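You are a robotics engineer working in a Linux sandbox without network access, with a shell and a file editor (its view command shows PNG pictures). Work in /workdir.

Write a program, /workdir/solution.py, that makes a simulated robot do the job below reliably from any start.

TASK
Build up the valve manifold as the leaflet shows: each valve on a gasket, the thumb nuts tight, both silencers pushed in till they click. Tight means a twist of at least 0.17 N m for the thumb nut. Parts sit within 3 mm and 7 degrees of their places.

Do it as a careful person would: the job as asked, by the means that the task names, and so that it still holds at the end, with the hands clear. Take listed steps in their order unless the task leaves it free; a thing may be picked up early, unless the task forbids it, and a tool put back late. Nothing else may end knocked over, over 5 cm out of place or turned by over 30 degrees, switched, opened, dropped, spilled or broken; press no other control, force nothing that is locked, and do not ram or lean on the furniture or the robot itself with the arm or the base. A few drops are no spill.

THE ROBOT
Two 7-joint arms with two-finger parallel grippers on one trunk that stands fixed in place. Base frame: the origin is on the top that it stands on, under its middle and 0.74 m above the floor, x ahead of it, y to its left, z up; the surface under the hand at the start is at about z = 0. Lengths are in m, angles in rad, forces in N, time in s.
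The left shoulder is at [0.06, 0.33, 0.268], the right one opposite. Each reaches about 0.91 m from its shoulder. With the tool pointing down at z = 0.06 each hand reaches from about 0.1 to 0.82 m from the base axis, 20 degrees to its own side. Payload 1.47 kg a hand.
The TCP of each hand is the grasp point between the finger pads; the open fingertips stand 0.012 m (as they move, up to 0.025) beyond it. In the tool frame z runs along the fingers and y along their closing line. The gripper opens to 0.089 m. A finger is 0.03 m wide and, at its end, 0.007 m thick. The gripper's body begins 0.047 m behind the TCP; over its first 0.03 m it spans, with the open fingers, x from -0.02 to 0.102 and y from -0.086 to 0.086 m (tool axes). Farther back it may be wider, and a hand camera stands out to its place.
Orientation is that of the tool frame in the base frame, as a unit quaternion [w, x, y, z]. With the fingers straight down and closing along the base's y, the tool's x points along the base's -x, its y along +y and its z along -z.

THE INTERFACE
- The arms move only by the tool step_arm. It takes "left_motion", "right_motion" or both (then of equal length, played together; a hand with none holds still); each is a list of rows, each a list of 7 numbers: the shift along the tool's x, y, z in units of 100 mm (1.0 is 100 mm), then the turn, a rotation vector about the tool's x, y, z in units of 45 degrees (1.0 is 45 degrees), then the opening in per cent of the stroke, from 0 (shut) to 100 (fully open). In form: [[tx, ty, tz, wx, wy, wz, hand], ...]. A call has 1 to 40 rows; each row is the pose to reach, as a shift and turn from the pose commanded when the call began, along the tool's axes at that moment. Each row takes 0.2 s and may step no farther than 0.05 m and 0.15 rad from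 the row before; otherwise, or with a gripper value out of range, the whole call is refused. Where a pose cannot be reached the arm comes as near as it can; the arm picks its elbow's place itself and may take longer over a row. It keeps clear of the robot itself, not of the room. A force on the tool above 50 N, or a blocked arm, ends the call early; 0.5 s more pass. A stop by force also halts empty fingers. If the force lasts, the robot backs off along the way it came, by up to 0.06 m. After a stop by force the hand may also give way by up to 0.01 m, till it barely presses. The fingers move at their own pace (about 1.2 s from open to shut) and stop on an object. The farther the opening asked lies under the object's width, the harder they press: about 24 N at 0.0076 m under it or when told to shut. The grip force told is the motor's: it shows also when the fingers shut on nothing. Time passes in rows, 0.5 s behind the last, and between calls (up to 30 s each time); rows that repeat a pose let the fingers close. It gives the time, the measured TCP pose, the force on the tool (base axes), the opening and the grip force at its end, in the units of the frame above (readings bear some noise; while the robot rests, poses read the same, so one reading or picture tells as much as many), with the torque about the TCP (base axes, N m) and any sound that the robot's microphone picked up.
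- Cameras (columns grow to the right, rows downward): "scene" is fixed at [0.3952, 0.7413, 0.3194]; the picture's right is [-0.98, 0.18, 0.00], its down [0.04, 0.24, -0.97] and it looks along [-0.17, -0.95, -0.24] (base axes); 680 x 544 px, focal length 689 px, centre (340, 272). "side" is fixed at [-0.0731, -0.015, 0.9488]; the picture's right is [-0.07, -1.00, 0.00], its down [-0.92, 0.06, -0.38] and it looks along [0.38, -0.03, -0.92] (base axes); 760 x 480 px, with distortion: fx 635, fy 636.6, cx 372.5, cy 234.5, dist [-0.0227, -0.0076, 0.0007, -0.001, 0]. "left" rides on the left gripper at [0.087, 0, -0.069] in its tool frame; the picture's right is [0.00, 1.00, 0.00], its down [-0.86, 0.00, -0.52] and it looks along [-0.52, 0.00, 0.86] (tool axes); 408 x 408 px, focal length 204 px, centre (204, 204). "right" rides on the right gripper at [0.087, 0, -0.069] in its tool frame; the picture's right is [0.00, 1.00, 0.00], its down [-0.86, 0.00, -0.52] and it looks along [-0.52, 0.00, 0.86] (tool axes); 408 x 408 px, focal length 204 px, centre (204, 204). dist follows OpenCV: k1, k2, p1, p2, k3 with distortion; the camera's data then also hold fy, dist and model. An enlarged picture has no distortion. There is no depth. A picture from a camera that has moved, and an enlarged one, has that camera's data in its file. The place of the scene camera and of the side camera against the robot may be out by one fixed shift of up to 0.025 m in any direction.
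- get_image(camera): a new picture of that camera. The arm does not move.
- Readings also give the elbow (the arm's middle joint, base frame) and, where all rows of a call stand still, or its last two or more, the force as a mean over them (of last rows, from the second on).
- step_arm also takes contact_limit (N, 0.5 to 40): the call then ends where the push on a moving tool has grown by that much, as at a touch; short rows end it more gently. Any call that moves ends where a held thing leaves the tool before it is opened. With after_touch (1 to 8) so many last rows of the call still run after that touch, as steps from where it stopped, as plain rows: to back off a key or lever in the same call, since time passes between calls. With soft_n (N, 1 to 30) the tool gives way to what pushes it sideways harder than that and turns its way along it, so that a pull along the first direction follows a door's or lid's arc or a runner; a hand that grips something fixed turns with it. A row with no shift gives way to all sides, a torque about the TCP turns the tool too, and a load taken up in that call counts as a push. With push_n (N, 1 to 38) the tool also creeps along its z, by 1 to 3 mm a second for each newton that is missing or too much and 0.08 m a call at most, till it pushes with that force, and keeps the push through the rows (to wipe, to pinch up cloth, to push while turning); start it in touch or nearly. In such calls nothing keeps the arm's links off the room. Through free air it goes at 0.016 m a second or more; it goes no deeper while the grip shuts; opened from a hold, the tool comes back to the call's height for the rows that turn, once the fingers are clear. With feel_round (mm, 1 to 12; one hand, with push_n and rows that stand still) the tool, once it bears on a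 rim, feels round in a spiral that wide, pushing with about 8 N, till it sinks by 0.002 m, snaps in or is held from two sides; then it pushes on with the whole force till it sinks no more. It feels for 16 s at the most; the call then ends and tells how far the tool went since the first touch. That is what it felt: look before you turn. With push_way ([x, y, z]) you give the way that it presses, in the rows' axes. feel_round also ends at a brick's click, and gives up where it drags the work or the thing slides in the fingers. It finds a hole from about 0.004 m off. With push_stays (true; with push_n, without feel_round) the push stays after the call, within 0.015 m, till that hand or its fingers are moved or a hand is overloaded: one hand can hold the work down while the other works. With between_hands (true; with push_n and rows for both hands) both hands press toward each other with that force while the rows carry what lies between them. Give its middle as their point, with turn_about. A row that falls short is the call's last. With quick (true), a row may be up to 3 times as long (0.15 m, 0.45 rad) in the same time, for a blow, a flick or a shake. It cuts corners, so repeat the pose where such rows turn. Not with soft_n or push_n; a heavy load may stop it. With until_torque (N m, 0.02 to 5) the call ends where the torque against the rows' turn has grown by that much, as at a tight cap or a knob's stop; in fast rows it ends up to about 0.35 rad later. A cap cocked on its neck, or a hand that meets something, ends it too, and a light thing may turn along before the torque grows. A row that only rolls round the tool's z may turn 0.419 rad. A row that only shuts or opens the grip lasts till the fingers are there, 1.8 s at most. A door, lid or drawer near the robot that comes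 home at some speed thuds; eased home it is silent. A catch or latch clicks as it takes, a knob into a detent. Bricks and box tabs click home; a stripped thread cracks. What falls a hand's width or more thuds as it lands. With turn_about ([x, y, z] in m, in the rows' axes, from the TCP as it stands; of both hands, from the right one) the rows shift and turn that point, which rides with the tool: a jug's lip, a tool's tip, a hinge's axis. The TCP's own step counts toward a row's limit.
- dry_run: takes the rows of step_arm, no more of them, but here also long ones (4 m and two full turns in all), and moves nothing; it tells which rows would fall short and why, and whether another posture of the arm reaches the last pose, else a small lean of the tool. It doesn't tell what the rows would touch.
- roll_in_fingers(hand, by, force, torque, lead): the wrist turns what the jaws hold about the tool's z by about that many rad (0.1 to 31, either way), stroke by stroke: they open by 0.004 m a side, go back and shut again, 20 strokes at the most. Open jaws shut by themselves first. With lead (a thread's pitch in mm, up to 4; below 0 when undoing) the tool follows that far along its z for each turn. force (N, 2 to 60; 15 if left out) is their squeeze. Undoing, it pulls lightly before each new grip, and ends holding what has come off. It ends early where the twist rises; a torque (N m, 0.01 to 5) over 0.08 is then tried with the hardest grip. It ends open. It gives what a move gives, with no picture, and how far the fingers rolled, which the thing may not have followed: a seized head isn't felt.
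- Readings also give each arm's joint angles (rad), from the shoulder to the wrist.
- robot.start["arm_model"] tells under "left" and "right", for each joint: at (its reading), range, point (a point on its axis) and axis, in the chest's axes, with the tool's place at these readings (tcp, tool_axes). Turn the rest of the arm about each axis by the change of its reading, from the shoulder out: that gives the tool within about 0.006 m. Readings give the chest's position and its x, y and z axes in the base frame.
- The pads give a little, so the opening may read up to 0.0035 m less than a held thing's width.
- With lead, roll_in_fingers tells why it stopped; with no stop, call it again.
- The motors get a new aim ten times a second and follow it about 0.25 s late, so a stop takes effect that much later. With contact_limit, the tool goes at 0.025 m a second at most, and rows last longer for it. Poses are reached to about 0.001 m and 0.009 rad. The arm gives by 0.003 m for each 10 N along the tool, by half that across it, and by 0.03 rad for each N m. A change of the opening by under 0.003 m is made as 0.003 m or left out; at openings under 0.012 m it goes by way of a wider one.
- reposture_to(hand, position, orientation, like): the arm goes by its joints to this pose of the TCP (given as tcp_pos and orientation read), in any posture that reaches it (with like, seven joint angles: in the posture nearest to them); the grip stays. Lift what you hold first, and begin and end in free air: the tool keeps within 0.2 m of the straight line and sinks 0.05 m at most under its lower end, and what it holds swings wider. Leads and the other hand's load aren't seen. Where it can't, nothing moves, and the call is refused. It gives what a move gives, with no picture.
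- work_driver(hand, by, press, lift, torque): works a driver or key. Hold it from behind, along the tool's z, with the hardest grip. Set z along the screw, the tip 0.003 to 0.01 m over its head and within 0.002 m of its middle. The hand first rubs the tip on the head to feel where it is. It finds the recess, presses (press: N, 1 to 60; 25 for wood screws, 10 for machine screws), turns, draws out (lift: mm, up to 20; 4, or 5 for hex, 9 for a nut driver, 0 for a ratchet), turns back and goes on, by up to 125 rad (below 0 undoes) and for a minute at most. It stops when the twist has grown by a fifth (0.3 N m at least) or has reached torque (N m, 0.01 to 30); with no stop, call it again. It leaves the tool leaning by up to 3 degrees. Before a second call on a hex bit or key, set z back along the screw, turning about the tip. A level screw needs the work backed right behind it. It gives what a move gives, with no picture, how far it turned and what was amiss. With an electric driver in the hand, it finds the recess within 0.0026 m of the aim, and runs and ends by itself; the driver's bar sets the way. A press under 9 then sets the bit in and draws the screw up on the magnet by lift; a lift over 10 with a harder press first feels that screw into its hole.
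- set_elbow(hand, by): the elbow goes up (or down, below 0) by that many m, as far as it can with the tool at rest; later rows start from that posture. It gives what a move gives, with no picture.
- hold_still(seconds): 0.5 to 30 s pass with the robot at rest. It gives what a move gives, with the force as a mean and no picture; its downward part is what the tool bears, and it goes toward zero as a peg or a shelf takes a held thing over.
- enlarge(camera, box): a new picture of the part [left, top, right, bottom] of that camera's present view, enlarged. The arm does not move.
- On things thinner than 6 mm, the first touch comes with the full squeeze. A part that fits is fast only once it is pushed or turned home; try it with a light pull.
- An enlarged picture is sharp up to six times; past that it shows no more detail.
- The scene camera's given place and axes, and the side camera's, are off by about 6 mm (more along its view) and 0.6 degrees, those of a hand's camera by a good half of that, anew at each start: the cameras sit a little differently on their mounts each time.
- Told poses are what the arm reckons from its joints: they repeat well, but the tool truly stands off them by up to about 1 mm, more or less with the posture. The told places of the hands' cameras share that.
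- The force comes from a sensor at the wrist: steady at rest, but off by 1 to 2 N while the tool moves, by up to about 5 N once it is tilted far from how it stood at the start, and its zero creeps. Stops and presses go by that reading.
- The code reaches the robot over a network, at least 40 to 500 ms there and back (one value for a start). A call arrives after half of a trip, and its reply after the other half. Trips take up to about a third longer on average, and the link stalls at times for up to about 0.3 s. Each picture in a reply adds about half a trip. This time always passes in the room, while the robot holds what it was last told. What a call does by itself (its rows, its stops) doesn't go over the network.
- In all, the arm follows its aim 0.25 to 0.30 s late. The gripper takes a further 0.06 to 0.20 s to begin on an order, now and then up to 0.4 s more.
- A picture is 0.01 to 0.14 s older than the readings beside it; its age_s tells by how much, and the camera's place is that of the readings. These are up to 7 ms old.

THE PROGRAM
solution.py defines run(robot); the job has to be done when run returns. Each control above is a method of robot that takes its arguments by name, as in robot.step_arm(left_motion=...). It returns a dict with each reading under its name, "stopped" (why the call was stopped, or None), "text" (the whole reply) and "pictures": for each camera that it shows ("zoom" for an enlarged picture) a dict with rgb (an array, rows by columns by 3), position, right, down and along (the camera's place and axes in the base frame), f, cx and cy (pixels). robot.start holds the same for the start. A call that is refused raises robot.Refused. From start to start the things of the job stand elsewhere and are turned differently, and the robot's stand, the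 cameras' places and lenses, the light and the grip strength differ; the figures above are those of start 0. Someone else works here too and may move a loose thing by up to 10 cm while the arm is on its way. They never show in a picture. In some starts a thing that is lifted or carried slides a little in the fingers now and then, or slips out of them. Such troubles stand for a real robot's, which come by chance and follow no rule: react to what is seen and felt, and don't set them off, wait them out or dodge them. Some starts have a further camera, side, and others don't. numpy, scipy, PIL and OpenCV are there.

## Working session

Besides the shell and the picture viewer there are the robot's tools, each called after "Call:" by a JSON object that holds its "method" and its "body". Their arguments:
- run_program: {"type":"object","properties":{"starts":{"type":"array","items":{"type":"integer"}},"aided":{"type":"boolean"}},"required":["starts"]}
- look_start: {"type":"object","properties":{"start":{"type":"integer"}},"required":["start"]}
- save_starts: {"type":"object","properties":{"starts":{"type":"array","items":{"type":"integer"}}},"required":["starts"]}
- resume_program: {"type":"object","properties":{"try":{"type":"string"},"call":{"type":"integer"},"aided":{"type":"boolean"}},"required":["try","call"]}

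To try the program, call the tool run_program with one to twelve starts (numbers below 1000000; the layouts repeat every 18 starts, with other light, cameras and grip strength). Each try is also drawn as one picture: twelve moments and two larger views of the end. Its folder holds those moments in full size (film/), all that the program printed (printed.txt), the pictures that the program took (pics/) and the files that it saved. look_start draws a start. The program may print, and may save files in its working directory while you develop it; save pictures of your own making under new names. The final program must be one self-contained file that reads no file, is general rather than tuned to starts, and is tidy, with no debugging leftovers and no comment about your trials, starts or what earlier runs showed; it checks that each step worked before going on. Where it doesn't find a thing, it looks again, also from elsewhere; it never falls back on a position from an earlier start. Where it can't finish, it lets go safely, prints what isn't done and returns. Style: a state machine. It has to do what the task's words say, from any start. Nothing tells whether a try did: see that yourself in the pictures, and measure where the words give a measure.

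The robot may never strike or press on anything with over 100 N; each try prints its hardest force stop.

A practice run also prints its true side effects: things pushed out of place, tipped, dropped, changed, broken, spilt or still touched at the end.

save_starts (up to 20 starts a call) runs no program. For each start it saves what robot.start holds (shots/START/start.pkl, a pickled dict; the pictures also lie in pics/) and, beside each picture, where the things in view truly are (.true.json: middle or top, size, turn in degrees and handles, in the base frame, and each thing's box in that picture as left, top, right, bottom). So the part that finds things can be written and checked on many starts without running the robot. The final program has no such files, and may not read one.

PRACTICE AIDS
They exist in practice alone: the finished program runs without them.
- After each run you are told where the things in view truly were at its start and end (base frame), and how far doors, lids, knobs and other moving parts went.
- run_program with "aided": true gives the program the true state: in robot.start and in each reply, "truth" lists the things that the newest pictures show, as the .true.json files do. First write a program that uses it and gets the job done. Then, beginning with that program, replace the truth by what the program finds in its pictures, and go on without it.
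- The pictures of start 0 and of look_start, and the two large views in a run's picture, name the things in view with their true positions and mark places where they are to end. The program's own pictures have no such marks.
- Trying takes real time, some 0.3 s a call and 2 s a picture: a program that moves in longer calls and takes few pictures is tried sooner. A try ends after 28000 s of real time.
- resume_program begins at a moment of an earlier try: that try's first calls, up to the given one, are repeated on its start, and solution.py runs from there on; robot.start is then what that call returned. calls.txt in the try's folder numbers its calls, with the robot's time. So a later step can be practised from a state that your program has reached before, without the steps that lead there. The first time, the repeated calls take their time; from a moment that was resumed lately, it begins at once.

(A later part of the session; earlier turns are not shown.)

Call:
{"method": "run_program", "body": {"starts": [117,118,119,120,121,122,123,124,125], "aided": false}}

```text
start 117: the program ran to its end; ended at 1435 s after 829 calls; force stops 0; side effects: none; picture: runs/041_start117/film.png
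truly, at the start (base frame, m): valve gasket middle [0.268, 0.276, 0.019], turned -90.0 degrees; solenoid valve middle [0.367, 0.168, 0.019], turned -90.0 degrees; valve gasket middle [0.268, 0.222, 0.019], turned -90.0 degrees; solenoid valve middle [0.367, 0.276, 0.019], turned -90.0 degrees; valve gasket middle [0.268, 0.168, 0.019], turned -90.0 degrees; solenoid valve middle [0.367, 0.222, 0.019], turned -90.0 degrees; thumb nut middle [0.292, -0.258, 0.013], turned -151.0 degrees; thumb nut middle [0.268, -0.302, 0.013], turned 90.0 degrees; thumb nut middle [0.268, -0.356, 0.013], turned 90.0 degrees; silencer middle [0.338, -0.272, 0.033], turned 90.0 degrees; silencer middle [0.336, -0.313, 0.013], turned 25.0 degrees; leaflet middle [0.544, -0.083, 0.133], turned -89.0 degrees; yellow parts tray middle [0.303, -0.302, 0.011], turned -90.0 degrees; valve manifold middle [0.303, -0.04, 0.038], turned -90.0 degrees; grey valve tray middle [0.323, 0.222, 0.009], turned -90.0 degrees; folded blue t-shirt middle [0.553, -0.533, 0.031], turned -89.0 degrees
truly, at the end (base frame, m): valve gasket middle [0.303, -0.09, 0.034], turned -89.0 degrees; solenoid valve middle [0.315, 0.009, 0.05], turned -90.0 degrees; valve gasket middle [0.303, -0.04, 0.034], turned -90.0 degrees; solenoid valve middle [0.315, -0.04, 0.05], turned -90.0 degrees; valve gasket middle [0.304, 0.01, 0.034], turned -90.0 degrees; solenoid valve middle [0.314, -0.089, 0.05], turned -89.0 degrees; thumb nut middle [0.303, 0.01, 0.072], turned -152.0 degrees; thumb nut middle [0.303, -0.09, 0.072], turned 92.0 degrees; thumb nut middle [0.303, -0.04, 0.072], turned 120.0 degrees; silencer middle [0.303, 0.064, 0.044], turned 139.0 degrees; silencer middle [0.303, -0.144, 0.044], turned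 22.0 degrees; orange t-shirt middle [0.302, 0.491, 0.04], its own corners (two of the hem, then the upper outer ends) [[0.346, 0.432, 0.006], [0.298, 0.468, 0.005], [0.308, 0.59, 0.005], [0.385, 0.452, 0.005]], the middle of its top edge [0.295, 0.516, 0.061], 17% lying open; shirt basket middle [0.3, 0.495, 0.025], turned -90.0 degrees; blue t-shirt middle [0.302, -0.569, 0.04], its own corners (two of the hem, then the upper outer ends) [[0.347, -0.628, 0.006], [0.298, -0.592, 0.005], [0.309, -0.47, 0.005], [0.385, -0.608, 0.005]], the middle of its top edge [0.295, -0.544, 0.061], 17% lying open; shirt basket middle [0.3, -0.565, 0.025], turned -90.0 degrees; yellow parts tray middle [0.303, -0.302, 0.011], turned -90.0 degrees
LOWER: the left hand fell short of its pose
The manifold is built.

start 118: the program ran to its end; ended at 1371 s after 892 calls; force stops 0; side effects: none; picture: runs/041_start118/film.png
truly, at the start (base frame, m): valve gasket middle [0.268, 0.376, 0.019], turned -90.0 degrees; solenoid valve middle [0.367, 0.268, 0.019], turned -90.0 degrees; valve gasket middle [0.268, 0.322, 0.019], turned -90.0 degrees; solenoid valve middle [0.367, 0.376, 0.019], turned -90.0 degrees; valve gasket middle [0.268, 0.268, 0.019], turned -90.0 degrees; solenoid valve middle [0.367, 0.322, 0.019], turned -90.0 degrees; thumb nut middle [0.282, -0.157, 0.013], turned -172.0 degrees; thumb nut middle [0.268, -0.202, 0.013], turned 90.0 degrees; thumb nut middle [0.268, -0.256, 0.013], turned 90.0 degrees; silencer middle [0.343, -0.146, 0.013], turned -56.0 degrees; silencer middle [0.349, -0.253, 0.013], turned 41.0 degrees; leaflet middle [0.538, 0.06, 0.133], turned -90.0 degrees; yellow parts tray middle [0.303, -0.202, 0.011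], turned -90.0 degrees; valve manifold middle [0.303, 0.06, 0.038], turned -90.0 degrees; grey valve tray middle [0.323, 0.322, 0.009], turned -90.0 degrees; folded blue t-shirt middle [0.553, -0.433, 0.031], turned -89.0 degrees
truly, at the end (base frame, m): valve gasket middle [0.303, 0.06, 0.034], turned -90.0 degrees; solenoid valve middle [0.314, 0.111, 0.05], turned -90.0 degrees; valve gasket middle [0.302, 0.011, 0.034], turned -88.0 degrees; solenoid valve middle [0.314, 0.06, 0.05], turned -90.0 degrees; valve gasket middle [0.303, 0.11, 0.034], turned -90.0 degrees; solenoid valve middle [0.313, 0.011, 0.05], turned -90.0 degrees; thumb nut middle [0.303, 0.11, 0.072], turned -129.0 degrees; thumb nut middle [0.303, 0.06, 0.072], turned 93.0 degrees; thumb nut middle [0.303, 0.01, 0.072], turned 102.0 degrees; silencer middle [0.303, 0.164, 0.044], turned 87.0 degrees; silencer middle [0.303, -0.044, 0.044], turned 8.0 degrees; blue t-shirt middle [0.302, -0.469, 0.04], its own corners (two of the hem, then the upper outer ends) [[0.347, -0.528, 0.006], [0.298, -0.492, 0.005], [0.309, -0.37, 0.005], [0.385, -0.508, 0.005]], the middle of its top edge [0.295, -0.444, 0.061], 17% lying open; shirt basket middle [0.3, -0.465, 0.025], turned -90.0 degrees; orange t-shirt middle [0.301, 0.591, 0.04], its own corners (two of the hem, then the upper outer ends) [[0.346, 0.532, 0.006], [0.298, 0.568, 0.005], [0.308, 0.69, 0.005], [0.385, 0.552, 0.005]], the middle of its top edge [0.295, 0.616, 0.061], 17% lying open; grey valve tray middle [0.323, 0.322, 0.009], turned -90.0 degrees; shirt basket middle [0.3, 0.595, 0.025], turned -90.0 degrees
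PICK: the gasket didn't come up in the fingers
LOWER: the left hand fell short of its pose
The manifold is built.

start 119: the program ran to its end; ended at 1314 s after 862 calls; force stops 0; side effects: none; picture: runs/041_start119/film.png
truly, at the start (base frame, m): valve gasket middle [0.268, 0.176, 0.019], turned -90.0 degrees; solenoid valve middle [0.367, 0.068, 0.019], turned -90.0 degrees; valve gasket middle [0.268, 0.122, 0.019], turned -90.0 degrees; solenoid valve middle [0.367, 0.176, 0.019], turned -90.0 degrees; valve gasket middle [0.268, 0.068, 0.019], turned -90.0 degrees; solenoid valve middle [0.36, 0.112, 0.019], turned 88.0 degrees; thumb nut middle [0.268, -0.348, 0.013], turned 90.0 degrees; thumb nut middle [0.268, -0.402, 0.013], turned 90.0 degrees; thumb nut middle [0.268, -0.456, 0.013], turned 90.0 degrees; silencer middle [0.303, -0.355, 0.013], turned -167.0 degrees; silencer middle [0.344, -0.411, 0.013], turned -50.0 degrees; blue t-shirt middle [0.302, -0.669, 0.04], its own corners (two of the hem, then the upper outer ends) [[0.347, -0.728, 0.006], [0.299, -0.692, 0.005], [0.309, -0.57, 0.005], [0.385, -0.708, 0.005]], the middle of its top edge [0.295, -0.644, 0.061], 17% lying open; shirt basket middle [0.3, -0.665, 0.025], turned -90.0 degrees; leaflet middle [0.538, -0.14, 0.133], turned -90.0 degrees; valve manifold middle [0.303, -0.14, 0.038], turned -90.0 degrees; grey valve tray middle [0.323, 0.122, 0.009], turned -90.0 degrees
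truly, at the end (base frame, m): valve gasket middle [0.303, -0.19, 0.034], turned -90.0 degrees; solenoid valve middle [0.314, -0.091, 0.05], turned -90.0 degrees; valve gasket middle [0.303, -0.09, 0.034], turned -90.0 degrees; solenoid valve middle [0.314, -0.14, 0.05], turned -91.0 degrees; valve gasket middle [0.303, -0.14, 0.034], turned -90.0 degrees; solenoid valve middle [0.313, -0.19, 0.05], turned -90.0 degrees; thumb nut middle [0.303, -0.19, 0.072], turned 129.0 degrees; thumb nut middle [0.303, -0.14, 0.072], turned 120.0 degrees; thumb nut middle [0.303, -0.09, 0.072], turned 150.0 degrees; silencer middle [0.303, -0.036, 0.044], turned 40.0 degrees; silencer middle [0.303, -0.244, 0.044], turned 24.0 degrees; orange t-shirt middle [0.302, 0.391, 0.04], its own corners (two of the hem, then the upper outer ends) [[0.346, 0.332, 0.006], [0.298, 0.368, 0.005], [0.308, 0.49, 0.005], [0.385, 0.352, 0.005]], the middle of its top edge [0.295, 0.416, 0.061], 17% lying open; shirt basket middle [0.3, 0.395, 0.025], turned -90.0 degrees; yellow parts tray middle [0.304, -0.402, 0.011], turned -90.0 degrees; blue t-shirt middle [0.302, -0.669, 0.04], its own corners (two of the hem, then the upper outer ends) [[0.347, -0.728, 0.006], [0.299, -0.692, 0.005], [0.309, -0.57, 0.005], [0.385, -0.708, 0.005]], the middle of its top edge [0.295, -0.644, 0.061], 17% lying open; shirt basket middle [0.3, -0.665, 0.025], turned -90.0 degrees
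The manifold is built.

start 120: the program ran to its end; ended at 1630 s after 868 calls; force stops 0; side effects: none; picture: runs/041_start120/film.png
truly, at the start (base frame, m): valve gasket middle [0.268, 0.176, 0.019], turned -90.0 degrees; solenoid valve middle [0.367, 0.068, 0.019], turned -90.0 degrees; valve gasket middle [0.268, 0.122, 0.019], turned -90.0 degrees; solenoid valve middle [0.367, 0.176, 0.019], turned -90.0 degrees; valve gasket middle [0.268, 0.068, 0.019], turned -90.0 degrees; solenoid valve middle [0.367, 0.122, 0.019], turned -90.0 degrees; thumb nut middle [0.309, -0.359, 0.013], turned -130.0 degrees; thumb nut middle [0.311, -0.414, 0.013], turned 130.0 degrees; thumb nut middle [0.268, -0.456, 0.013], turned 90.0 degrees; silencer middle [0.35, -0.346, 0.014], turned 177.0 degrees; silencer middle [0.341, -0.456, 0.013], turned 133.0 degrees; leaflet middle [0.54, -0.116, 0.133], turned -90.0 degrees; yellow parts tray middle [0.303, -0.402, 0.011], turned -90.0 degrees; grey valve tray middle [0.323, 0.122, 0.009], turned -90.0 degrees; valve manifold middle [0.303, -0.14, 0.038], turned -90.0 degrees; blue t-shirt middle [0.302, -0.669, 0.04], its own corners (two of the hem, then the upper outer ends) [[0.346, -0.728, 0.006], [0.298, -0.692, 0.005], [0.309, -0.57, 0.005], [0.385, -0.708, 0.005]], the middle of its top edge [0.295, -0.644, 0.061], 17% lying open
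truly, at the end (base frame, m): valve gasket middle [0.303, -0.19, 0.034], turned -89.0 degrees; solenoid valve middle [0.315, -0.09, 0.05], turned -90.0 degrees; valve gasket middle [0.303, -0.14, 0.034], turned -90.0 degrees; solenoid valve middle [0.314, -0.14, 0.05], turned -90.0 degrees; valve gasket middle [0.303, -0.091, 0.034], turned -90.0 degrees; solenoid valve middle [0.314, -0.19, 0.05], turned -89.0 degrees; thumb nut middle [0.303, -0.19, 0.072], turned -134.0 degrees; thumb nut middle [0.303, -0.09, 0.072], turned 174.0 degrees; thumb nut middle [0.303, -0.14, 0.072], turned 123.0 degrees; silencer middle [0.303, -0.244, 0.044], turned 6.0 degrees; silencer middle [0.303, -0.036, 0.044], turned 22.0 degrees; orange t-shirt middle [0.302, 0.391, 0.04], its own corners (two of the hem, then the upper outer ends) [[0.346, 0.332, 0.006], [0.298, 0.368, 0.005], [0.309, 0.49, 0.005], [0.385, 0.352, 0.005]], the middle of its top edge [0.295, 0.416, 0.061], 17% lying open; shirt basket middle [0.3, 0.395, 0.025], turned -90.0 degrees; yellow parts tray middle [0.303, -0.402, 0.011], turned -90.0 degrees; blue t-shirt middle [0.302, -0.669, 0.04], its own corners (two of the hem, then the upper outer ends) [[0.346, -0.728, 0.006], [0.298, -0.692, 0.005], [0.309, -0.57, 0.005], [0.385, -0.708, 0.005]], the middle of its top edge [0.295, -0.644, 0.061], 17% lying open; shirt basket middle [0.3, -0.665, 0.025], turned -90.0 degrees
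The manifold is built.

start 121: the program ran to its end; ended at 1313 s after 830 calls; force stops 0; side effects: none; picture: runs/041_start121/film.png
truly, at the start (base frame, m): valve gasket middle [0.255, 0.324, 0.019], turned -87.0 degrees; solenoid valve middle [0.36, 0.222, 0.019], turned -87.0 degrees; valve gasket middle [0.258, 0.27, 0.019], turned -87.0 degrees; solenoid valve middle [0.354, 0.33, 0.019], turned -87.0 degrees; valve gasket middle [0.261, 0.217, 0.019], turned -87.0 degrees; solenoid valve middle [0.357, 0.276, 0.019], turned -87.0 degrees; thumb nut middle [0.268, -0.198, 0.013], turned 90.0 degrees; thumb nut middle [0.268, -0.252, 0.013], turned 90.0 degrees; thumb nut middle [0.268, -0.306, 0.013], turned 90.0 degrees; silencer middle [0.324, -0.204, 0.013], turned -17.0 degrees; silencer middle [0.338, -0.282, 0.033], turned 90.0 degrees; leaflet middle [0.547, 0.037, 0.133], turned -87.0 degrees; yellow parts tray middle [0.303, -0.252, 0.011], turned -90.0 degrees; valve manifold middle [0.303, 0.01, 0.038], turned -90.0 degrees; grey valve tray middle [0.313, 0.273, 0.009], turned -87.0 degrees; folded blue t-shirt middle [0.553, -0.483, 0.031], turned -89.0 degrees
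truly, at the end (base frame, m): valve gasket middle [0.303, -0.04, 0.034], turned -90.0 degrees; solenoid valve middle [0.314, 0.06, 0.05], turned -90.0 degrees; valve gasket middle [0.303, 0.011, 0.034], turned -90.0 degrees; solenoid valve middle [0.313, 0.011, 0.05], turned -89.0 degrees; valve gasket middle [0.303, 0.06, 0.034], turned -90.0 degrees; solenoid valve middle [0.313, -0.04, 0.05], turned -90.0 degrees; thumb nut middle [0.303, 0.06, 0.072], turned 101.0 degrees; thumb nut middle [0.303, 0.01, 0.072], turned 99.0 degrees; thumb nut middle [0.303, -0.04, 0.072], turned 103.0 degrees; silencer middle [0.303, -0.094, 0.044], turned -52.0 degrees; silencer middle [0.303, 0.114, 0.044], turned 137.0 degrees; blue t-shirt middle [0.302, -0.519, 0.04], its own corners (two of the hem, then the upper outer ends) [[0.347, -0.578, 0.006], [0.298, -0.542, 0.005], [0.309, -0.42, 0.005], [0.385, -0.558, 0.005]], the middle of its top edge [0.295, -0.494, 0.061], 17% lying open; orange t-shirt middle [0.301, 0.541, 0.04], its own corners (two of the hem, then the upper outer ends) [[0.346, 0.482, 0.006], [0.298, 0.518, 0.005], [0.308, 0.64, 0.005], [0.385, 0.502, 0.005]], the middle of its top edge [0.295, 0.566, 0.061], 17% lying open; shirt basket middle [0.3, -0.515, 0.025], turned -90.0 degrees; shirt basket middle [0.3, 0.545, 0.025], turned -90.0 degrees; grey valve tray middle [0.313, 0.273, 0.009], turned -87.0 degrees
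The manifold is built.

start 122: the program ran to its end; ended at 1257 s after 830 calls; force stops 0; side effects: none; picture: runs/041_start122/film.png
truly, at the start (base frame, m): valve gasket middle [0.256, 0.224, 0.019], turned -90.0 degrees; solenoid valve middle [0.354, 0.115, 0.019], turned -90.0 degrees; valve gasket middle [0.256, 0.17, 0.019], turned -90.0 degrees; solenoid valve middle [0.355, 0.223, 0.019], turned -90.0 degrees; valve gasket middle [0.255, 0.116, 0.019], turned -90.0 degrees; solenoid valve middle [0.355, 0.169, 0.019], turned -90.0 degrees; thumb nut middle [0.274, -0.304, 0.013], turned 98.0 degrees; thumb nut middle [0.282, -0.357, 0.013], turned 98.0 degrees; thumb nut middle [0.29, -0.41, 0.013], turned 98.0 degrees; silencer middle [0.321, -0.306, 0.013], turned -78.0 degrees; silencer middle [0.332, -0.404, 0.013], turned -118.0 degrees; leaflet middle [0.545, -0.088, 0.133], turned -93.0 degrees; yellow parts tray middle [0.317, -0.352, 0.011], turned -82.0 degrees; blue t-shirt middle [0.302, -0.619, 0.04], its own corners (two of the hem, then the upper outer ends) [[0.346, -0.678, 0.006], [0.298, -0.642, 0.005], [0.309, -0.52, 0.005], [0.385, -0.658, 0.005]], the middle of its top edge [0.295, -0.594, 0.061], 17% lying open; folded blue t-shirt middle [0.553, -0.583, 0.031], turned -89.0 degrees; shirt basket middle [0.3, -0.615, 0.025], turned -90.0 degrees
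truly, at the end (base frame, m): valve gasket middle [0.303, -0.14, 0.034], turned -90.0 degrees; solenoid valve middle [0.314, -0.041, 0.05], turned -90.0 degrees; valve gasket middle [0.303, -0.09, 0.034], turned -90.0 degrees; solenoid valve middle [0.313, -0.091, 0.05], turned -90.0 degrees; valve gasket middle [0.303, -0.04, 0.034], turned -90.0 degrees; solenoid valve middle [0.314, -0.14, 0.05], turned -89.0 degrees; thumb nut middle [0.303, -0.14, 0.072], turned 99.0 degrees; thumb nut middle [0.303, -0.09, 0.072], turned 115.0 degrees; thumb nut middle [0.303, -0.04, 0.072], turned 136.0 degrees; silencer middle [0.303, -0.194, 0.044], turned -93.0 degrees; silencer middle [0.303, 0.014, 0.044], turned 69.0 degrees; orange t-shirt middle [0.302, 0.441, 0.04], its own corners (two of the hem, then the upper outer ends) [[0.346, 0.382, 0.006], [0.298, 0.418, 0.005], [0.309, 0.54, 0.005], [0.385, 0.402, 0.005]], the middle of its top edge [0.295, 0.466, 0.061], 17% lying open; shirt basket middle [0.3, 0.445, 0.025], turned -90.0 degrees; yellow parts tray middle [0.317, -0.352, 0.011], turned -82.0 degrees; blue t-shirt middle [0.302, -0.619, 0.04], its own corners (two of the hem, then the upper outer ends) [[0.346, -0.678, 0.006], [0.298, -0.642, 0.005], [0.309, -0.52, 0.005], [0.385, -0.658, 0.005]], the middle of its top edge [0.295, -0.594, 0.061], 17% lying open; shirt basket middle [0.3, -0.615, 0.025], turned -90.0 degrees
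The manifold is built.

start 123: the program ran to its end; ended at 1392 s after 852 calls; force stops 0; side effects: none; picture: runs/041_start123/film.png
truly, at the start (base frame, m): valve gasket middle [0.258, 0.27, 0.019], turned -90.0 degrees; solenoid valve middle [0.357, 0.163, 0.019], turned -90.0 degrees; valve gasket middle [0.258, 0.216, 0.019], turned -90.0 degrees; solenoid valve middle [0.357, 0.271, 0.019], turned -90.0 degrees; valve gasket middle [0.258, 0.162, 0.019], turned -90.0 degrees; solenoid valve middle [0.357, 0.217, 0.019], turned -90.0 degrees; thumb nut middle [0.268, -0.248, 0.013], turned 90.0 degrees; thumb nut middle [0.268, -0.302, 0.013], turned 90.0 degrees; thumb nut middle [0.258, -0.36, 0.013], turned 35.0 degrees; silencer middle [0.316, -0.273, 0.013], turned 142.0 degrees; silencer middle [0.333, -0.351, 0.013], turned 110.0 degrees; leaflet middle [0.537, -0.034, 0.133], turned -89.0 degrees; grey valve tray middle [0.313, 0.217, 0.009], turned -90.0 degrees; valve manifold middle [0.303, -0.04, 0.038], turned -90.0 degrees; yellow parts tray middle [0.303, -0.302, 0.011], turned -90.0 degrees
truly, at the end (base frame, m): valve gasket middle [0.303, -0.089, 0.034], turned -90.0 degrees; solenoid valve middle [0.315, 0.01, 0.05], turned -90.0 degrees; valve gasket middle [0.303, -0.04, 0.034], turned -90.0 degrees; solenoid valve middle [0.314, -0.04, 0.05], turned -90.0 degrees; valve gasket middle [0.303, 0.01, 0.034], turned -90.0 degrees; solenoid valve middle [0.313, -0.089, 0.05], turned -89.0 degrees; thumb nut middle [0.303, 0.01, 0.072], turned 99.0 degrees; thumb nut middle [0.303, -0.04, 0.072], turned 108.0 degrees; thumb nut middle [0.303, -0.09, 0.072], turned 62.0 degrees; silencer middle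 [0.303, -0.144, 0.044], turned 1.0 degrees; silencer middle [0.303, 0.064, 0.044], turned 92.0 degrees; orange t-shirt middle [0.302, 0.491, 0.04], its own corners (two of the hem, then the upper outer ends) [[0.346, 0.432, 0.006], [0.298, 0.468, 0.005], [0.308, 0.59, 0.005], [0.385, 0.452, 0.005]], the middle of its top edge [0.295, 0.516, 0.061], 17% lying open; blue t-shirt middle [0.302, -0.569, 0.04], its own corners (two of the hem, then the upper outer ends) [[0.347, -0.628, 0.006], [0.298, -0.592, 0.005], [0.309, -0.47, 0.005], [0.385, -0.608, 0.005]], the middle of its top edge [0.295, -0.544, 0.061], 17% lying open; shirt basket middle [0.3, 0.495, 0.025], turned -90.0 degrees; shirt basket middle [0.3, -0.565, 0.025], turned -90.0 degrees; yellow parts tray middle [0.303, -0.302, 0.011], turned -90.0 degrees
The manifold is built.

start 124: the program ran to its end; ended at 1343 s after 854 calls; force stops 0; side effects: none; picture: runs/041_start124/film.png
truly, at the start (base frame, m): valve gasket middle [0.268, 0.326, 0.019], turned -90.0 degrees; solenoid valve middle [0.367, 0.218, 0.019], turned -90.0 degrees; valve gasket middle [0.268, 0.272, 0.019], turned -90.0 degrees; solenoid valve middle [0.367, 0.326, 0.019], turned -90.0 degrees; valve gasket middle [0.268, 0.218, 0.019], turned -90.0 degrees; solenoid valve middle [0.367, 0.272, 0.019], turned -90.0 degrees; thumb nut middle [0.257, -0.211, 0.013], turned 88.0 degrees; thumb nut middle [0.255, -0.265, 0.013], turned 88.0 degrees; thumb nut middle [0.304, -0.303, 0.013], turned -30.0 degrees; silencer middle [0.32, -0.215, 0.013], turned 97.0 degrees; silencer middle [0.33, -0.256, 0.013], turned -59.0 degrees; leaflet middle [0.538, 0.01, 0.133], turned -90.0 degrees; valve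 manifold middle [0.303, 0.01, 0.038], turned -90.0 degrees; grey valve tray middle [0.323, 0.272, 0.009], turned -90.0 degrees; yellow parts tray middle [0.29, -0.267, 0.011], turned -92.0 degrees; folded blue t-shirt middle [0.553, -0.483, 0.031], turned -89.0 degrees
truly, at the end (base frame, m): valve gasket middle [0.303, -0.04, 0.034], turned -90.0 degrees; solenoid valve middle [0.313, 0.06, 0.05], turned -90.0 degrees; valve gasket middle [0.303, 0.01, 0.034], turned -90.0 degrees; solenoid valve middle [0.313, 0.011, 0.05], turned -89.0 degrees; valve gasket middle [0.302, 0.06, 0.034], turned -91.0 degrees; solenoid valve middle [0.314, -0.04, 0.05], turned -90.0 degrees; thumb nut middle [0.303, 0.06, 0.072], turned 88.0 degrees; thumb nut middle [0.303, 0.01, 0.072], turned 85.0 degrees; thumb nut middle [0.303, -0.04, 0.072], turned -21.0 degrees; silencer middle [0.303, 0.114, 0.044], turned 91.0 degrees; silencer middle [0.302, -0.094, 0.044], turned 3.0 degrees; blue t-shirt middle [0.302, -0.519, 0.04], its own corners (two of the hem, then the upper outer ends) [[0.347, -0.578, 0.006], [0.298, -0.542, 0.005], [0.309, -0.42, 0.005], [0.385, -0.558, 0.005]], the middle of its top edge [0.295, -0.494, 0.061], 17% lying open; orange t-shirt middle [0.301, 0.541, 0.04], its own corners (two of the hem, then the upper outer ends) [[0.346, 0.482, 0.006], [0.298, 0.518, 0.005], [0.308, 0.64, 0.005], [0.385, 0.502, 0.005]], the middle of its top edge [0.295, 0.566, 0.061], 17% lying open; shirt basket middle [0.3, -0.515, 0.025], turned -90.0 degrees; shirt basket middle [0.3, 0.545, 0.025], turned -90.0 degrees; grey valve tray middle [0.323, 0.272, 0.009], turned -90.0 degrees
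The manifold is built.

start 125: the program ran to its end; ended at 1297 s after 824 calls; force stops 0; side effects: none; picture: runs/041_start125/film.png
truly, at the start (base frame, m): valve gasket middle [0.264, 0.176, 0.019], turned -92.0 degrees; solenoid valve middle [0.36, 0.065, 0.019], turned -92.0 degrees; valve gasket middle [0.262, 0.122, 0.019], turned -92.0 degrees; solenoid valve middle [0.363, 0.173, 0.019], turned -92.0 degrees; valve gasket middle [0.261, 0.068, 0.019], turned -92.0 degrees; solenoid valve middle [0.361, 0.119, 0.019], turned -92.0 degrees; thumb nut middle [0.257, -0.349, 0.013], turned 89.0 degrees; thumb nut middle [0.256, -0.403, 0.013], turned 89.0 degrees; thumb nut middle [0.255, -0.457, 0.013], turned 89.0 degrees; silencer middle [0.293, -0.346, 0.013], turned 138.0 degrees; silencer middle [0.304, -0.44, 0.013], turned 63.0 degrees; valve manifold middle [0.303, -0.14, 0.038], turned -90.0 degrees; leaflet middle [0.538, -0.14, 0.133], turned -90.0 degrees; blue t-shirt middle [0.302, -0.669, 0.04], its own corners (two of the hem, then the upper outer ends) [[0.346, -0.728, 0.006], [0.298, -0.692, 0.005], [0.309, -0.57, 0.005], [0.385, -0.708, 0.005]], the middle of its top edge [0.295, -0.644, 0.061], 17% lying open; grey valve tray middle [0.317, 0.121, 0.009], turned -92.0 degrees; shirt basket middle [0.3, -0.665, 0.025], turned -90.0 degrees
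truly, at the end (base frame, m): valve gasket middle [0.303, -0.191, 0.034], turned -90.0 degrees; solenoid valve middle [0.314, -0.09, 0.05], turned -90.0 degrees; valve gasket middle [0.303, -0.141, 0.034], turned -91.0 degrees; solenoid valve middle [0.314, -0.141, 0.05], turned -90.0 degrees; valve gasket middle [0.303, -0.091, 0.034], turned -90.0 degrees; solenoid valve middle [0.314, -0.19, 0.05], turned -90.0 degrees; thumb nut middle [0.302, -0.19, 0.072], turned 96.0 degrees; thumb nut middle [0.303, -0.14, 0.072], turned 116.0 degrees; thumb nut middle [0.303, -0.09, 0.072], turned 126.0 degrees; silencer middle [0.303, -0.036, 0.044], turned 62.0 degrees; silencer middle [0.302, -0.244, 0.044], turned -72.0 degrees; orange t-shirt middle [0.302, 0.391, 0.04], its own corners (two of the hem, then the upper outer ends) [[0.346, 0.332, 0.006], [0.298, 0.368, 0.005], [0.309, 0.49, 0.005], [0.385, 0.352, 0.005]], the middle of its top edge [0.295, 0.416, 0.061], 17% lying open; shirt basket middle [0.3, 0.395, 0.025], turned -90.0 degrees; yellow parts tray middle [0.291, -0.404, 0.011], turned -91.0 degrees; blue t-shirt middle [0.302, -0.669, 0.04], its own corners (two of the hem, then the upper outer ends) [[0.346, -0.728, 0.006], [0.298, -0.692, 0.005], [0.309, -0.57, 0.005], [0.385, -0.708, 0.005]], the middle of its top edge [0.295, -0.644, 0.061], 17% lying open; shirt basket middle [0.3, -0.665, 0.025], turned -90.0 degrees
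The manifold is built.
```

```bash
cd /workdir && ls runs/041_start117 runs/041_start117/film; head -5 runs/041_start117/calls.txt | cut -c1-250; cat runs/041_start117/printed.txt; cat runs/041_start118/printed.txt; ls runs/041_start117/pics | wc -l
```

```text
runs/041_start117:
calls.txt
film
film.png
pics
printed.txt
solution.py

runs/041_start117/film:
00_0s.png
01_46s.png
02_91s.png
03_145s.png
04_229s.png
05_353s.png
06_485s.png
07_637s.png
08_790s.png
09_980s.png
10_1216s.png
11_1435s.png
1 0.9 s step_arm
2 3.5 s reposture_to
3 3.8 s dry_run
4 4.8 s step_arm
5 5.8 s step_arm
LOWER: the left hand fell short of its pose
The manifold is built.
PICK: the gasket didn't come up in the fingers
LOWER: the left hand fell short of its pose
The manifold is built.
226
```

View /workdir/runs/041_start117/film.png

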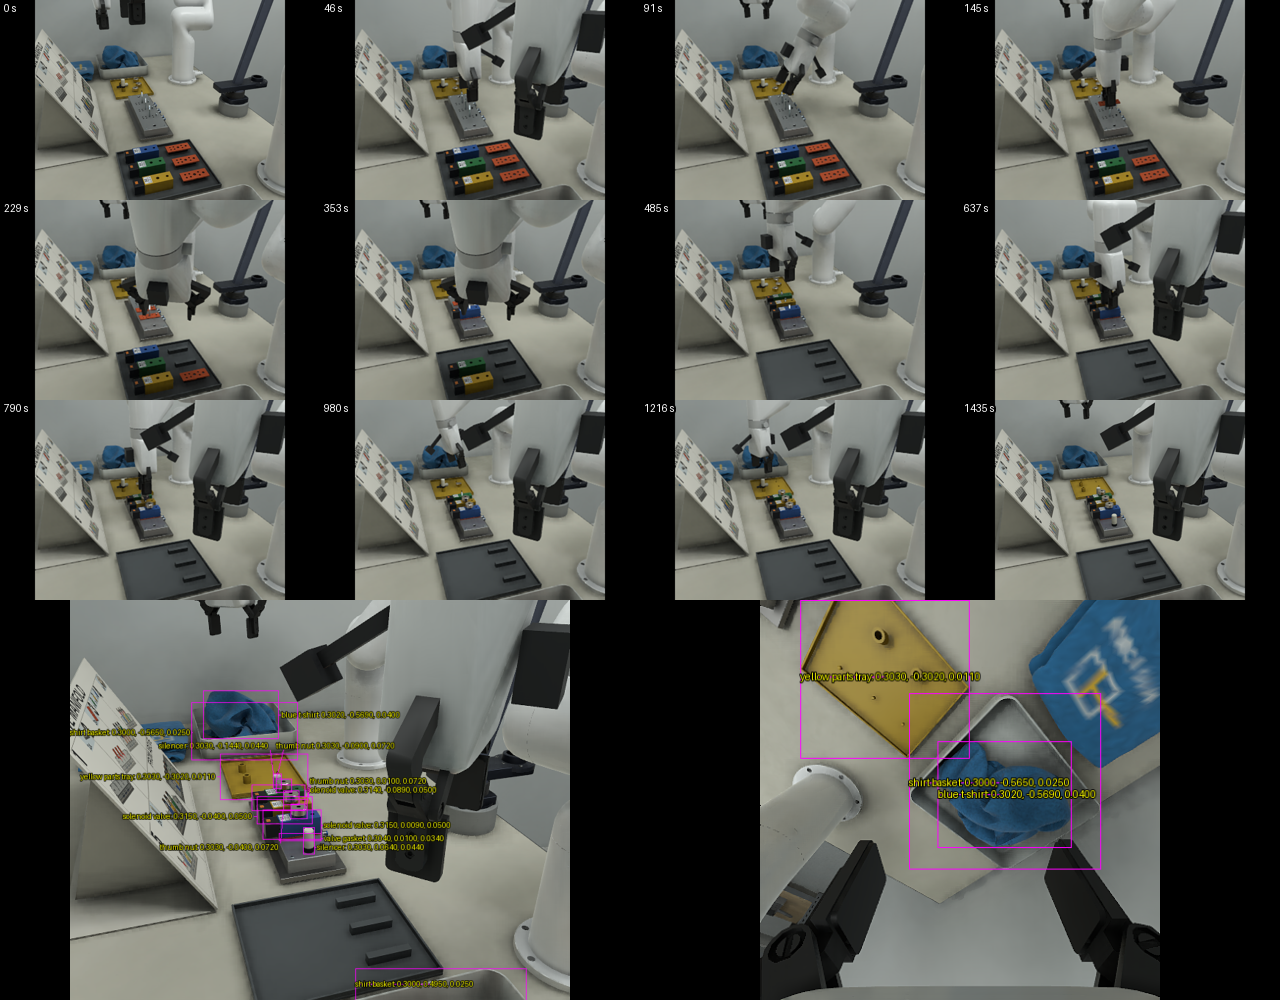

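```bash
cd /workdir && for s in 117 118; do echo == $s; awk '$1<=400{c=substr($4,1,1); if($4=="reposture_to")c="R"; if($4=="enlarge")c="E"; printf "%s", c; if(c=="E") printf "(%s)",$1}' runs/041_start$s/calls.txt; echo; done; ls runs/041_start117/pics | head -8; cat runs/041_start117/pics/$(ls runs/041_start117/pics | grep json | sed -n 20p)
```

```text
== 117
sRdssRdssRdsE(13)sRdsE(18)sRdsE(23)sRdsE(28)sRdsE(33)sRdsE(38)sRdsE(43)sRdsE(48)sRdssRdsE(57)sRdsE(62)sRdsE(67)sRdsE(72)sRdsE(77)sRdsE(82)sRdsE(87)sRdsE(92)sRdsE(97)sRdsE(102)sRdsE(107)sRdssssssE(117)sRdsE(122)sssssRdsE(131)E(132)sRdsE(137)sRdsE(142)sRdssssssE(152)sRdsE(157)sssssRdsE(166)E(167)sRdsE(172)sRdsE(177)sRdssssssE(187)sRdsE(192)sssssRdsE(201)E(202)sRdsE(207)E(208)sRdsE(213)E(214)sRdsE(219)sRdsE(224)sRdssssssE(234)sRdsE(239)sssssRdsE(248)E(249)sRdsE(254)sRdsE(259)sRdssssssE(269)sRdsE(274)sssssRdsE(283)E(284)sRdsE(289)sRdsE(294)sRdssssssE(304)sRdsE(309)ssssssssssRdsE(323)E(324)sRdsE(329)E(330)sRdsE(335)E(336)sRdssRdsE(345)sRdsE(350)sRdssssssE(360)sRdsE(365)sssssRdsE(374)E(375)sRdssssssssssssssssssssss
== 118
sRdssRdssRdsE(13)sRdsE(18)sRdsE(23)sRdsE(28)sRdsE(33)sRdsE(38)sRdsE(43)sRdsE(48)sRdssRdsE(57)sRdsE(62)sRdsE(67)sRdsE(72)sRdsE(77)sRdsE(82)sRdsE(87)sRdsE(92)sRdsE(97)sRdsE(102)sRdsE(107)sRdssssssE(117)sRdsE(122)sssssRdsE(131)E(132)sRdsE(137)sRdsE(142)sRdssssssE(152)sRdsE(157)sssssRdsE(166)E(167)sRdsE(172)sRdsE(177)sRdssssssssssRdsE(194)E(195)sRdsE(200)sRdsE(205)sRdsE(210)sRdssssssE(220)sRdsE(225)sssssRdsE(234)E(235)sRdsE(240)E(241)sRdsE(246)E(247)sRdsE(252)sRdsE(257)sRdssssssE(267)sRdsE(272)sssssssRdsE(283)E(284)sRdsE(289)sRdsE(294)sRdssssssE(304)sRdsE(309)sssssssRdsE(320)E(321)sRdsE(326)sRdsE(331)sRdssssssE(341)sRdsE(346)ssssssssssRdsE(360)E(361)sRdsE(366)E(367)sRdsE(372)E(373)sRdssRdsE(382)sRdsE(387)sRdssssssE(397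)sRd
000_left.json
000_left.png
000_right.json
000_right.png
000_scene.json
000_scene.png
000_side.json
000_side.png
{"position": [0.2185, -0.0903, 0.1933], "right": [0.0012, 1.0, 0.0011], "down": [0.8555, -0.0016, 0.5179], "along": [0.5179, 0.0003, -0.8555], "f": 578.7, "cx": 45.3, "cy": 235.2, "age_s": 0.11}
```

```bash
cd /workdir && sed -n 309,322p runs/041_start117/calls.txt | tr '\n' ';'; echo; sed -n 346,358p runs/041_start118/calls.txt | tr '\n' ';'; echo; sed -n 272,282p runs/041_start118/calls.txt | tr '\n' ';'; echo; sed -n 274,282p runs/041_start117/calls.txt | tr '\n' ';'; echo;  grep -h -B8 -A3 "fell short" runs/0[23]*/o.txt | cut -c1-240 | head -60
```

```text
309 437.3 s enlarge;310 438.8 s step_arm;311 440.7 s step_arm;312 460.3 s step_arm;313 461.3 s step_arm;314 463.5 s step_arm;315 464.7 s step_arm;316 465.7 s step_arm;317 466.9 s step_arm;318 468.1 s step_arm;319 469.9 s step_arm;320 474.2 s reposture_to;321 474.6 s dry_run;322 476.0 s step_arm;
346 441.2 s enlarge;347 442.5 s step_arm;348 444.4 s step_arm;349 463.8 s step_arm;350 464.6 s step_arm;351 466.7 s step_arm;352 467.7 s step_arm;353 468.5 s step_arm;354 469.6 s step_arm;355 470.6 s step_arm;356 472.2 s step_arm;357 476.3 s reposture_to;358 476.4 s dry_run;
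272 325.0 s enlarge;273 326.3 s step_arm;274 330.4 s step_arm;275 348.3 s step_arm;276 349.5 s step_arm;277 350.5 s step_arm;278 351.5 s step_arm;279 352.9 s step_arm;280 356.9 s reposture_to;281 356.9 s dry_run;282 358.1 s step_arm;
274 381.3 s enlarge;275 382.9 s step_arm;276 388.5 s step_arm;277 390.2 s step_arm;278 391.4 s step_arm;279 393.0 s step_arm;280 397.2 s reposture_to;281 397.5 s dry_run;282 398.9 s step_arm;
FIND #495 926s silencer in the left exhaust
   #499 935s {} 17 | row 11: the arm was blocked (forearm on something outside) | [ 317.8 -220.8  148.6] F [0.0, 0.2, -0.2] T [-0.01, -0.01, -0.06] w 0.0888 0.1 q7 -0.592 the right forearm leant on something, up to 141 N= hardest press of b
PRINT FIND: the right hand was stopped: stopped in row 11 (right hand): the arm was blocked (forearm on something outside); the commanded pose is now the measured one
RECOVER #499 935s silencer in the left exhaust
   #500 936s {} 1 | None | [ 317.8 -220.6  148.7] F [0.0, 0.3, -0.2] T [-0.02, 0.0, -0.05] w 0.0888 0.0 q7 -0.592 hardest press of base, trunk or arm so far=137 N stops so far=1
   #501 937s {} 2 | None | [ 317.6 -223.1  188.1] F [0.3, 0.4, -0.6] T [-0.03, 0.03, -0.03] w 0.0888 0.1 q7 -0.564 the right forearm leant on something, up to 41 N= hardest press of base, trunk or arm so far=137 N stops so far=1
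CHECK #501 937s silencer in the left exhaust
   #502 942s {} 12 | None | [318.2 161.9 117.6] F [0.1, 0.2, -0.3] T [-0.03, 0.02, -0.02] w 0.0888 0.0 q7 -1.836 the right forearm leant on something, up to 55 N= hardest press of base, trunk or arm so far=137 N stops so far=1
PRINT CHECK: the right hand fell short of its pose
RECOVER #502 942s silencer in the left exhaust
   #503 943s {} 1 | None | [318.3 161.6 117.7] F [0.0, 0.1, -0.3] T [-0.01, 0.0, -0.02] w 0.0888 0.2 q7 -1.834 hardest press of base, trunk or arm so far=137 N stops so far=1
   #504 944s {} 2 | None | [318.2 161.4 158.3] F [-0.5, 0.7, 0.1] T [-0.07, -0.05, -0.01] w 0.0888 0.0 q7 -1.803 hardest press of base, trunk or arm so far=137 N stops so far=1
--
   truth ('solenoid valve', [0.316, -0.04, 0.097], -90.0, 1)
   fit ['follow_load'] v43 share 1.00 moved [ 0.35  0.12  0.23 -0.01  0.22 -0.26] at [304.48 -39.92  83.6 ]
   #214 317s {'contact_limit': 5} 23 | row 21: TOUCH | [304.  -40.6  76.3] F [-1.4, 0.0, -0.6] T [0.0, -0.04, 0.01] w 0.026 25.2 q7 0.871
   truth ('solenoid valve', [0.315, -0.04, 0.098], -89.0, 0)
   fit ['follow_load'] v44 share 1.00 moved [ 0.09  0.12 -0.1   0.05 -0.03  0.04] at [303.93 -39.63  84.09]
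   #218 323s {'contact_limit': 5} 24 | row 6: TOUCH | [304.2 -40.9 108.6] F [-0.4, -0.1, 0.7] T [0.05, 0.02, 0.01] w 0.026 25.3 q7 0.913
   #219 342s {'push_n': 8, 'feel_round': 4, 'push_way': [0.0, -0.0, 1.0]} 2 | None | [304.1 -39.   68.8] F [-7.2, -13.6, 3.8] T [-0.12, 0.08, 0.15] w 0.026 25.3 q7 0.763 the left tool went since the first touch=[0.0003, 0.0015, -0.0009]
   #220 343s {'contact_limit': 5} 1 | None | [304.1 -39.   68.8] F [-7.4, -13.4, 4.2] T [-0.12, 0.13, 0.13] w 0.026 24.6 q7 0.763
PRINT LOWER: the left hand fell short of its pose
RECOVER #222 346s yellow valve on station 2
CHECK #224 349s yellow valve on station 2
   truth ('solenoid valve', [0.314, -0.04, 0.05], -91.0, 0)
--
   yaw 180 [ 0.27 -0.29  0.55  2.67  0.19  0.71  0.65]
LOWER #454 764s thumb nut on station 3
   truth ('thumb nut', [0.304, -0.089, 0.09], 124.0, 1)
   fit ['follow_load'] v70 share 0.95 moved [-0.84  0.08 -1.27 -0.06  0.08 -0.  ] at [303.59 -89.13  82.09]
   #457 768s {'contact_limit': 5} 9 | row 5: TOUCH | [301.9 -88.8 104.9] F [0.0, -0.7, -0.3] T [0.05, 0.1, -0.01] w 0.0241 24.7 q7 0.661
   #458 786s {'push_n': 8, 'feel_round': 4, 'push_way': [-0.03, -0.01, 1.0]} 2 | None | [301.2 -89.5  93.5] F [3.5, 2.0, 5.3] T [0.02, 0.05, -0.01] w 0.0241 24.7 q7 0.679 the right tool went since the first touch=[-0.0006, -0.0002, -0.0071]
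   #459 786s {'contact_limit': 5} 1 | None | [301.2 -89.5  93.5] F [2.6, 0.8, 7.9] T [0.04, 0.07, 0.0] w 0.0241 25.0 q7 0.679
CHECK #461 790s thumb nut on station 3
PRINT CHECK: the right hand fell short of its pose
RECOVER #462 792s thumb nut on station 3
CHECK #464 794s thumb nut on station 3
   truth ('thumb nut', [0.303, -0.09, 0.078], 121.0, 0)
--
   fit follow_load v57 share 0.84 moved [-0.64  0.16  0.01 -0.12  0.6   0.01] at [355.69 222.92  35.57] up [0.   0.01 1.  ]
   yaw -180 tilt 0 [ 1.02  0.2   0.03  2.13 -0.01  0.81  1.06]
LOWER #340 480s cpu 27 green valve on station 3
   truth ('solenoid valve', [0.314, -0.091, 0.097], -90.0, 0)
   fit follow_load v58 share 0.94 moved [-0.11  0.08 -0.54 -0.01  0.06  0.07] at [302.38 -91.2   82.93] up [-0. -0.  1.]
   #343 484s {'contact_limit': 5} 23 | row 6: TOUCH | [303.9 -90.6 107.4] F [0.2, 0.9, -1.2] T [-0.06, 0.04, -0.01] w 0.0259 27.9 q7 1.056
   #344 503s {'push_n': 8, 'feel_round': 2.5, 'push_way': [-0.0, 0.0, 1.0]} 2 | None | [302.6 -88.9  68.7] F [9.0, -0.7, 8.3] T [0.06, 0.12, -0.04] w 0.0259 27.7 q7 1.08 the left tool went since the first touch=[-0.0012, 0.0016, -0.0002]
   #345 504s {'contact_limit': 5} 1 | None | [302.4 -88.9  68.7] F [9.3, -1.9, 5.3] T [-0.05, -0.03, -0.03] w 0.0259 27.8 q7 1.094
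PRINT LOWER: the left hand fell short of its pose
RECOVER #347 508s cpu 28 green valve on station 3
CHECK #350 511s cpu 28 green valve on station 3
   truth ('valve gasket', [0.302, -0.089, 0.035], -87.0, 0) ('solenoid valve', [0.313, -0.089, 0.05], -89.0, 0)
--
PRINT PICK: the fingers met something on their way down to the thumb nut
RECOVER #1652 2825s cpu 401 thumb nut on station 3
CHECK #1659 2834s cpu 401 thumb nut on station 3
   truth ('solenoid valve', [0.314, -0.09, 0.05], -90.0, 0)
   fit check v151 share 0.25 moved [-0.06 -0.07  7.92  0.05  0.03  0.  ] at [302.14 -90.25  73.1 ] up [-0. -0.  1.]
FIND #1665 2839s cpu 403 thumb nut on station 3
   fit study v153 share 0.56 moved [  4.05  10.45   8.3  101.16  33.27  34.68] at [260.35 -49.86  12.47] up [-0.74 -0.03 -0.67]
   study -> False
```

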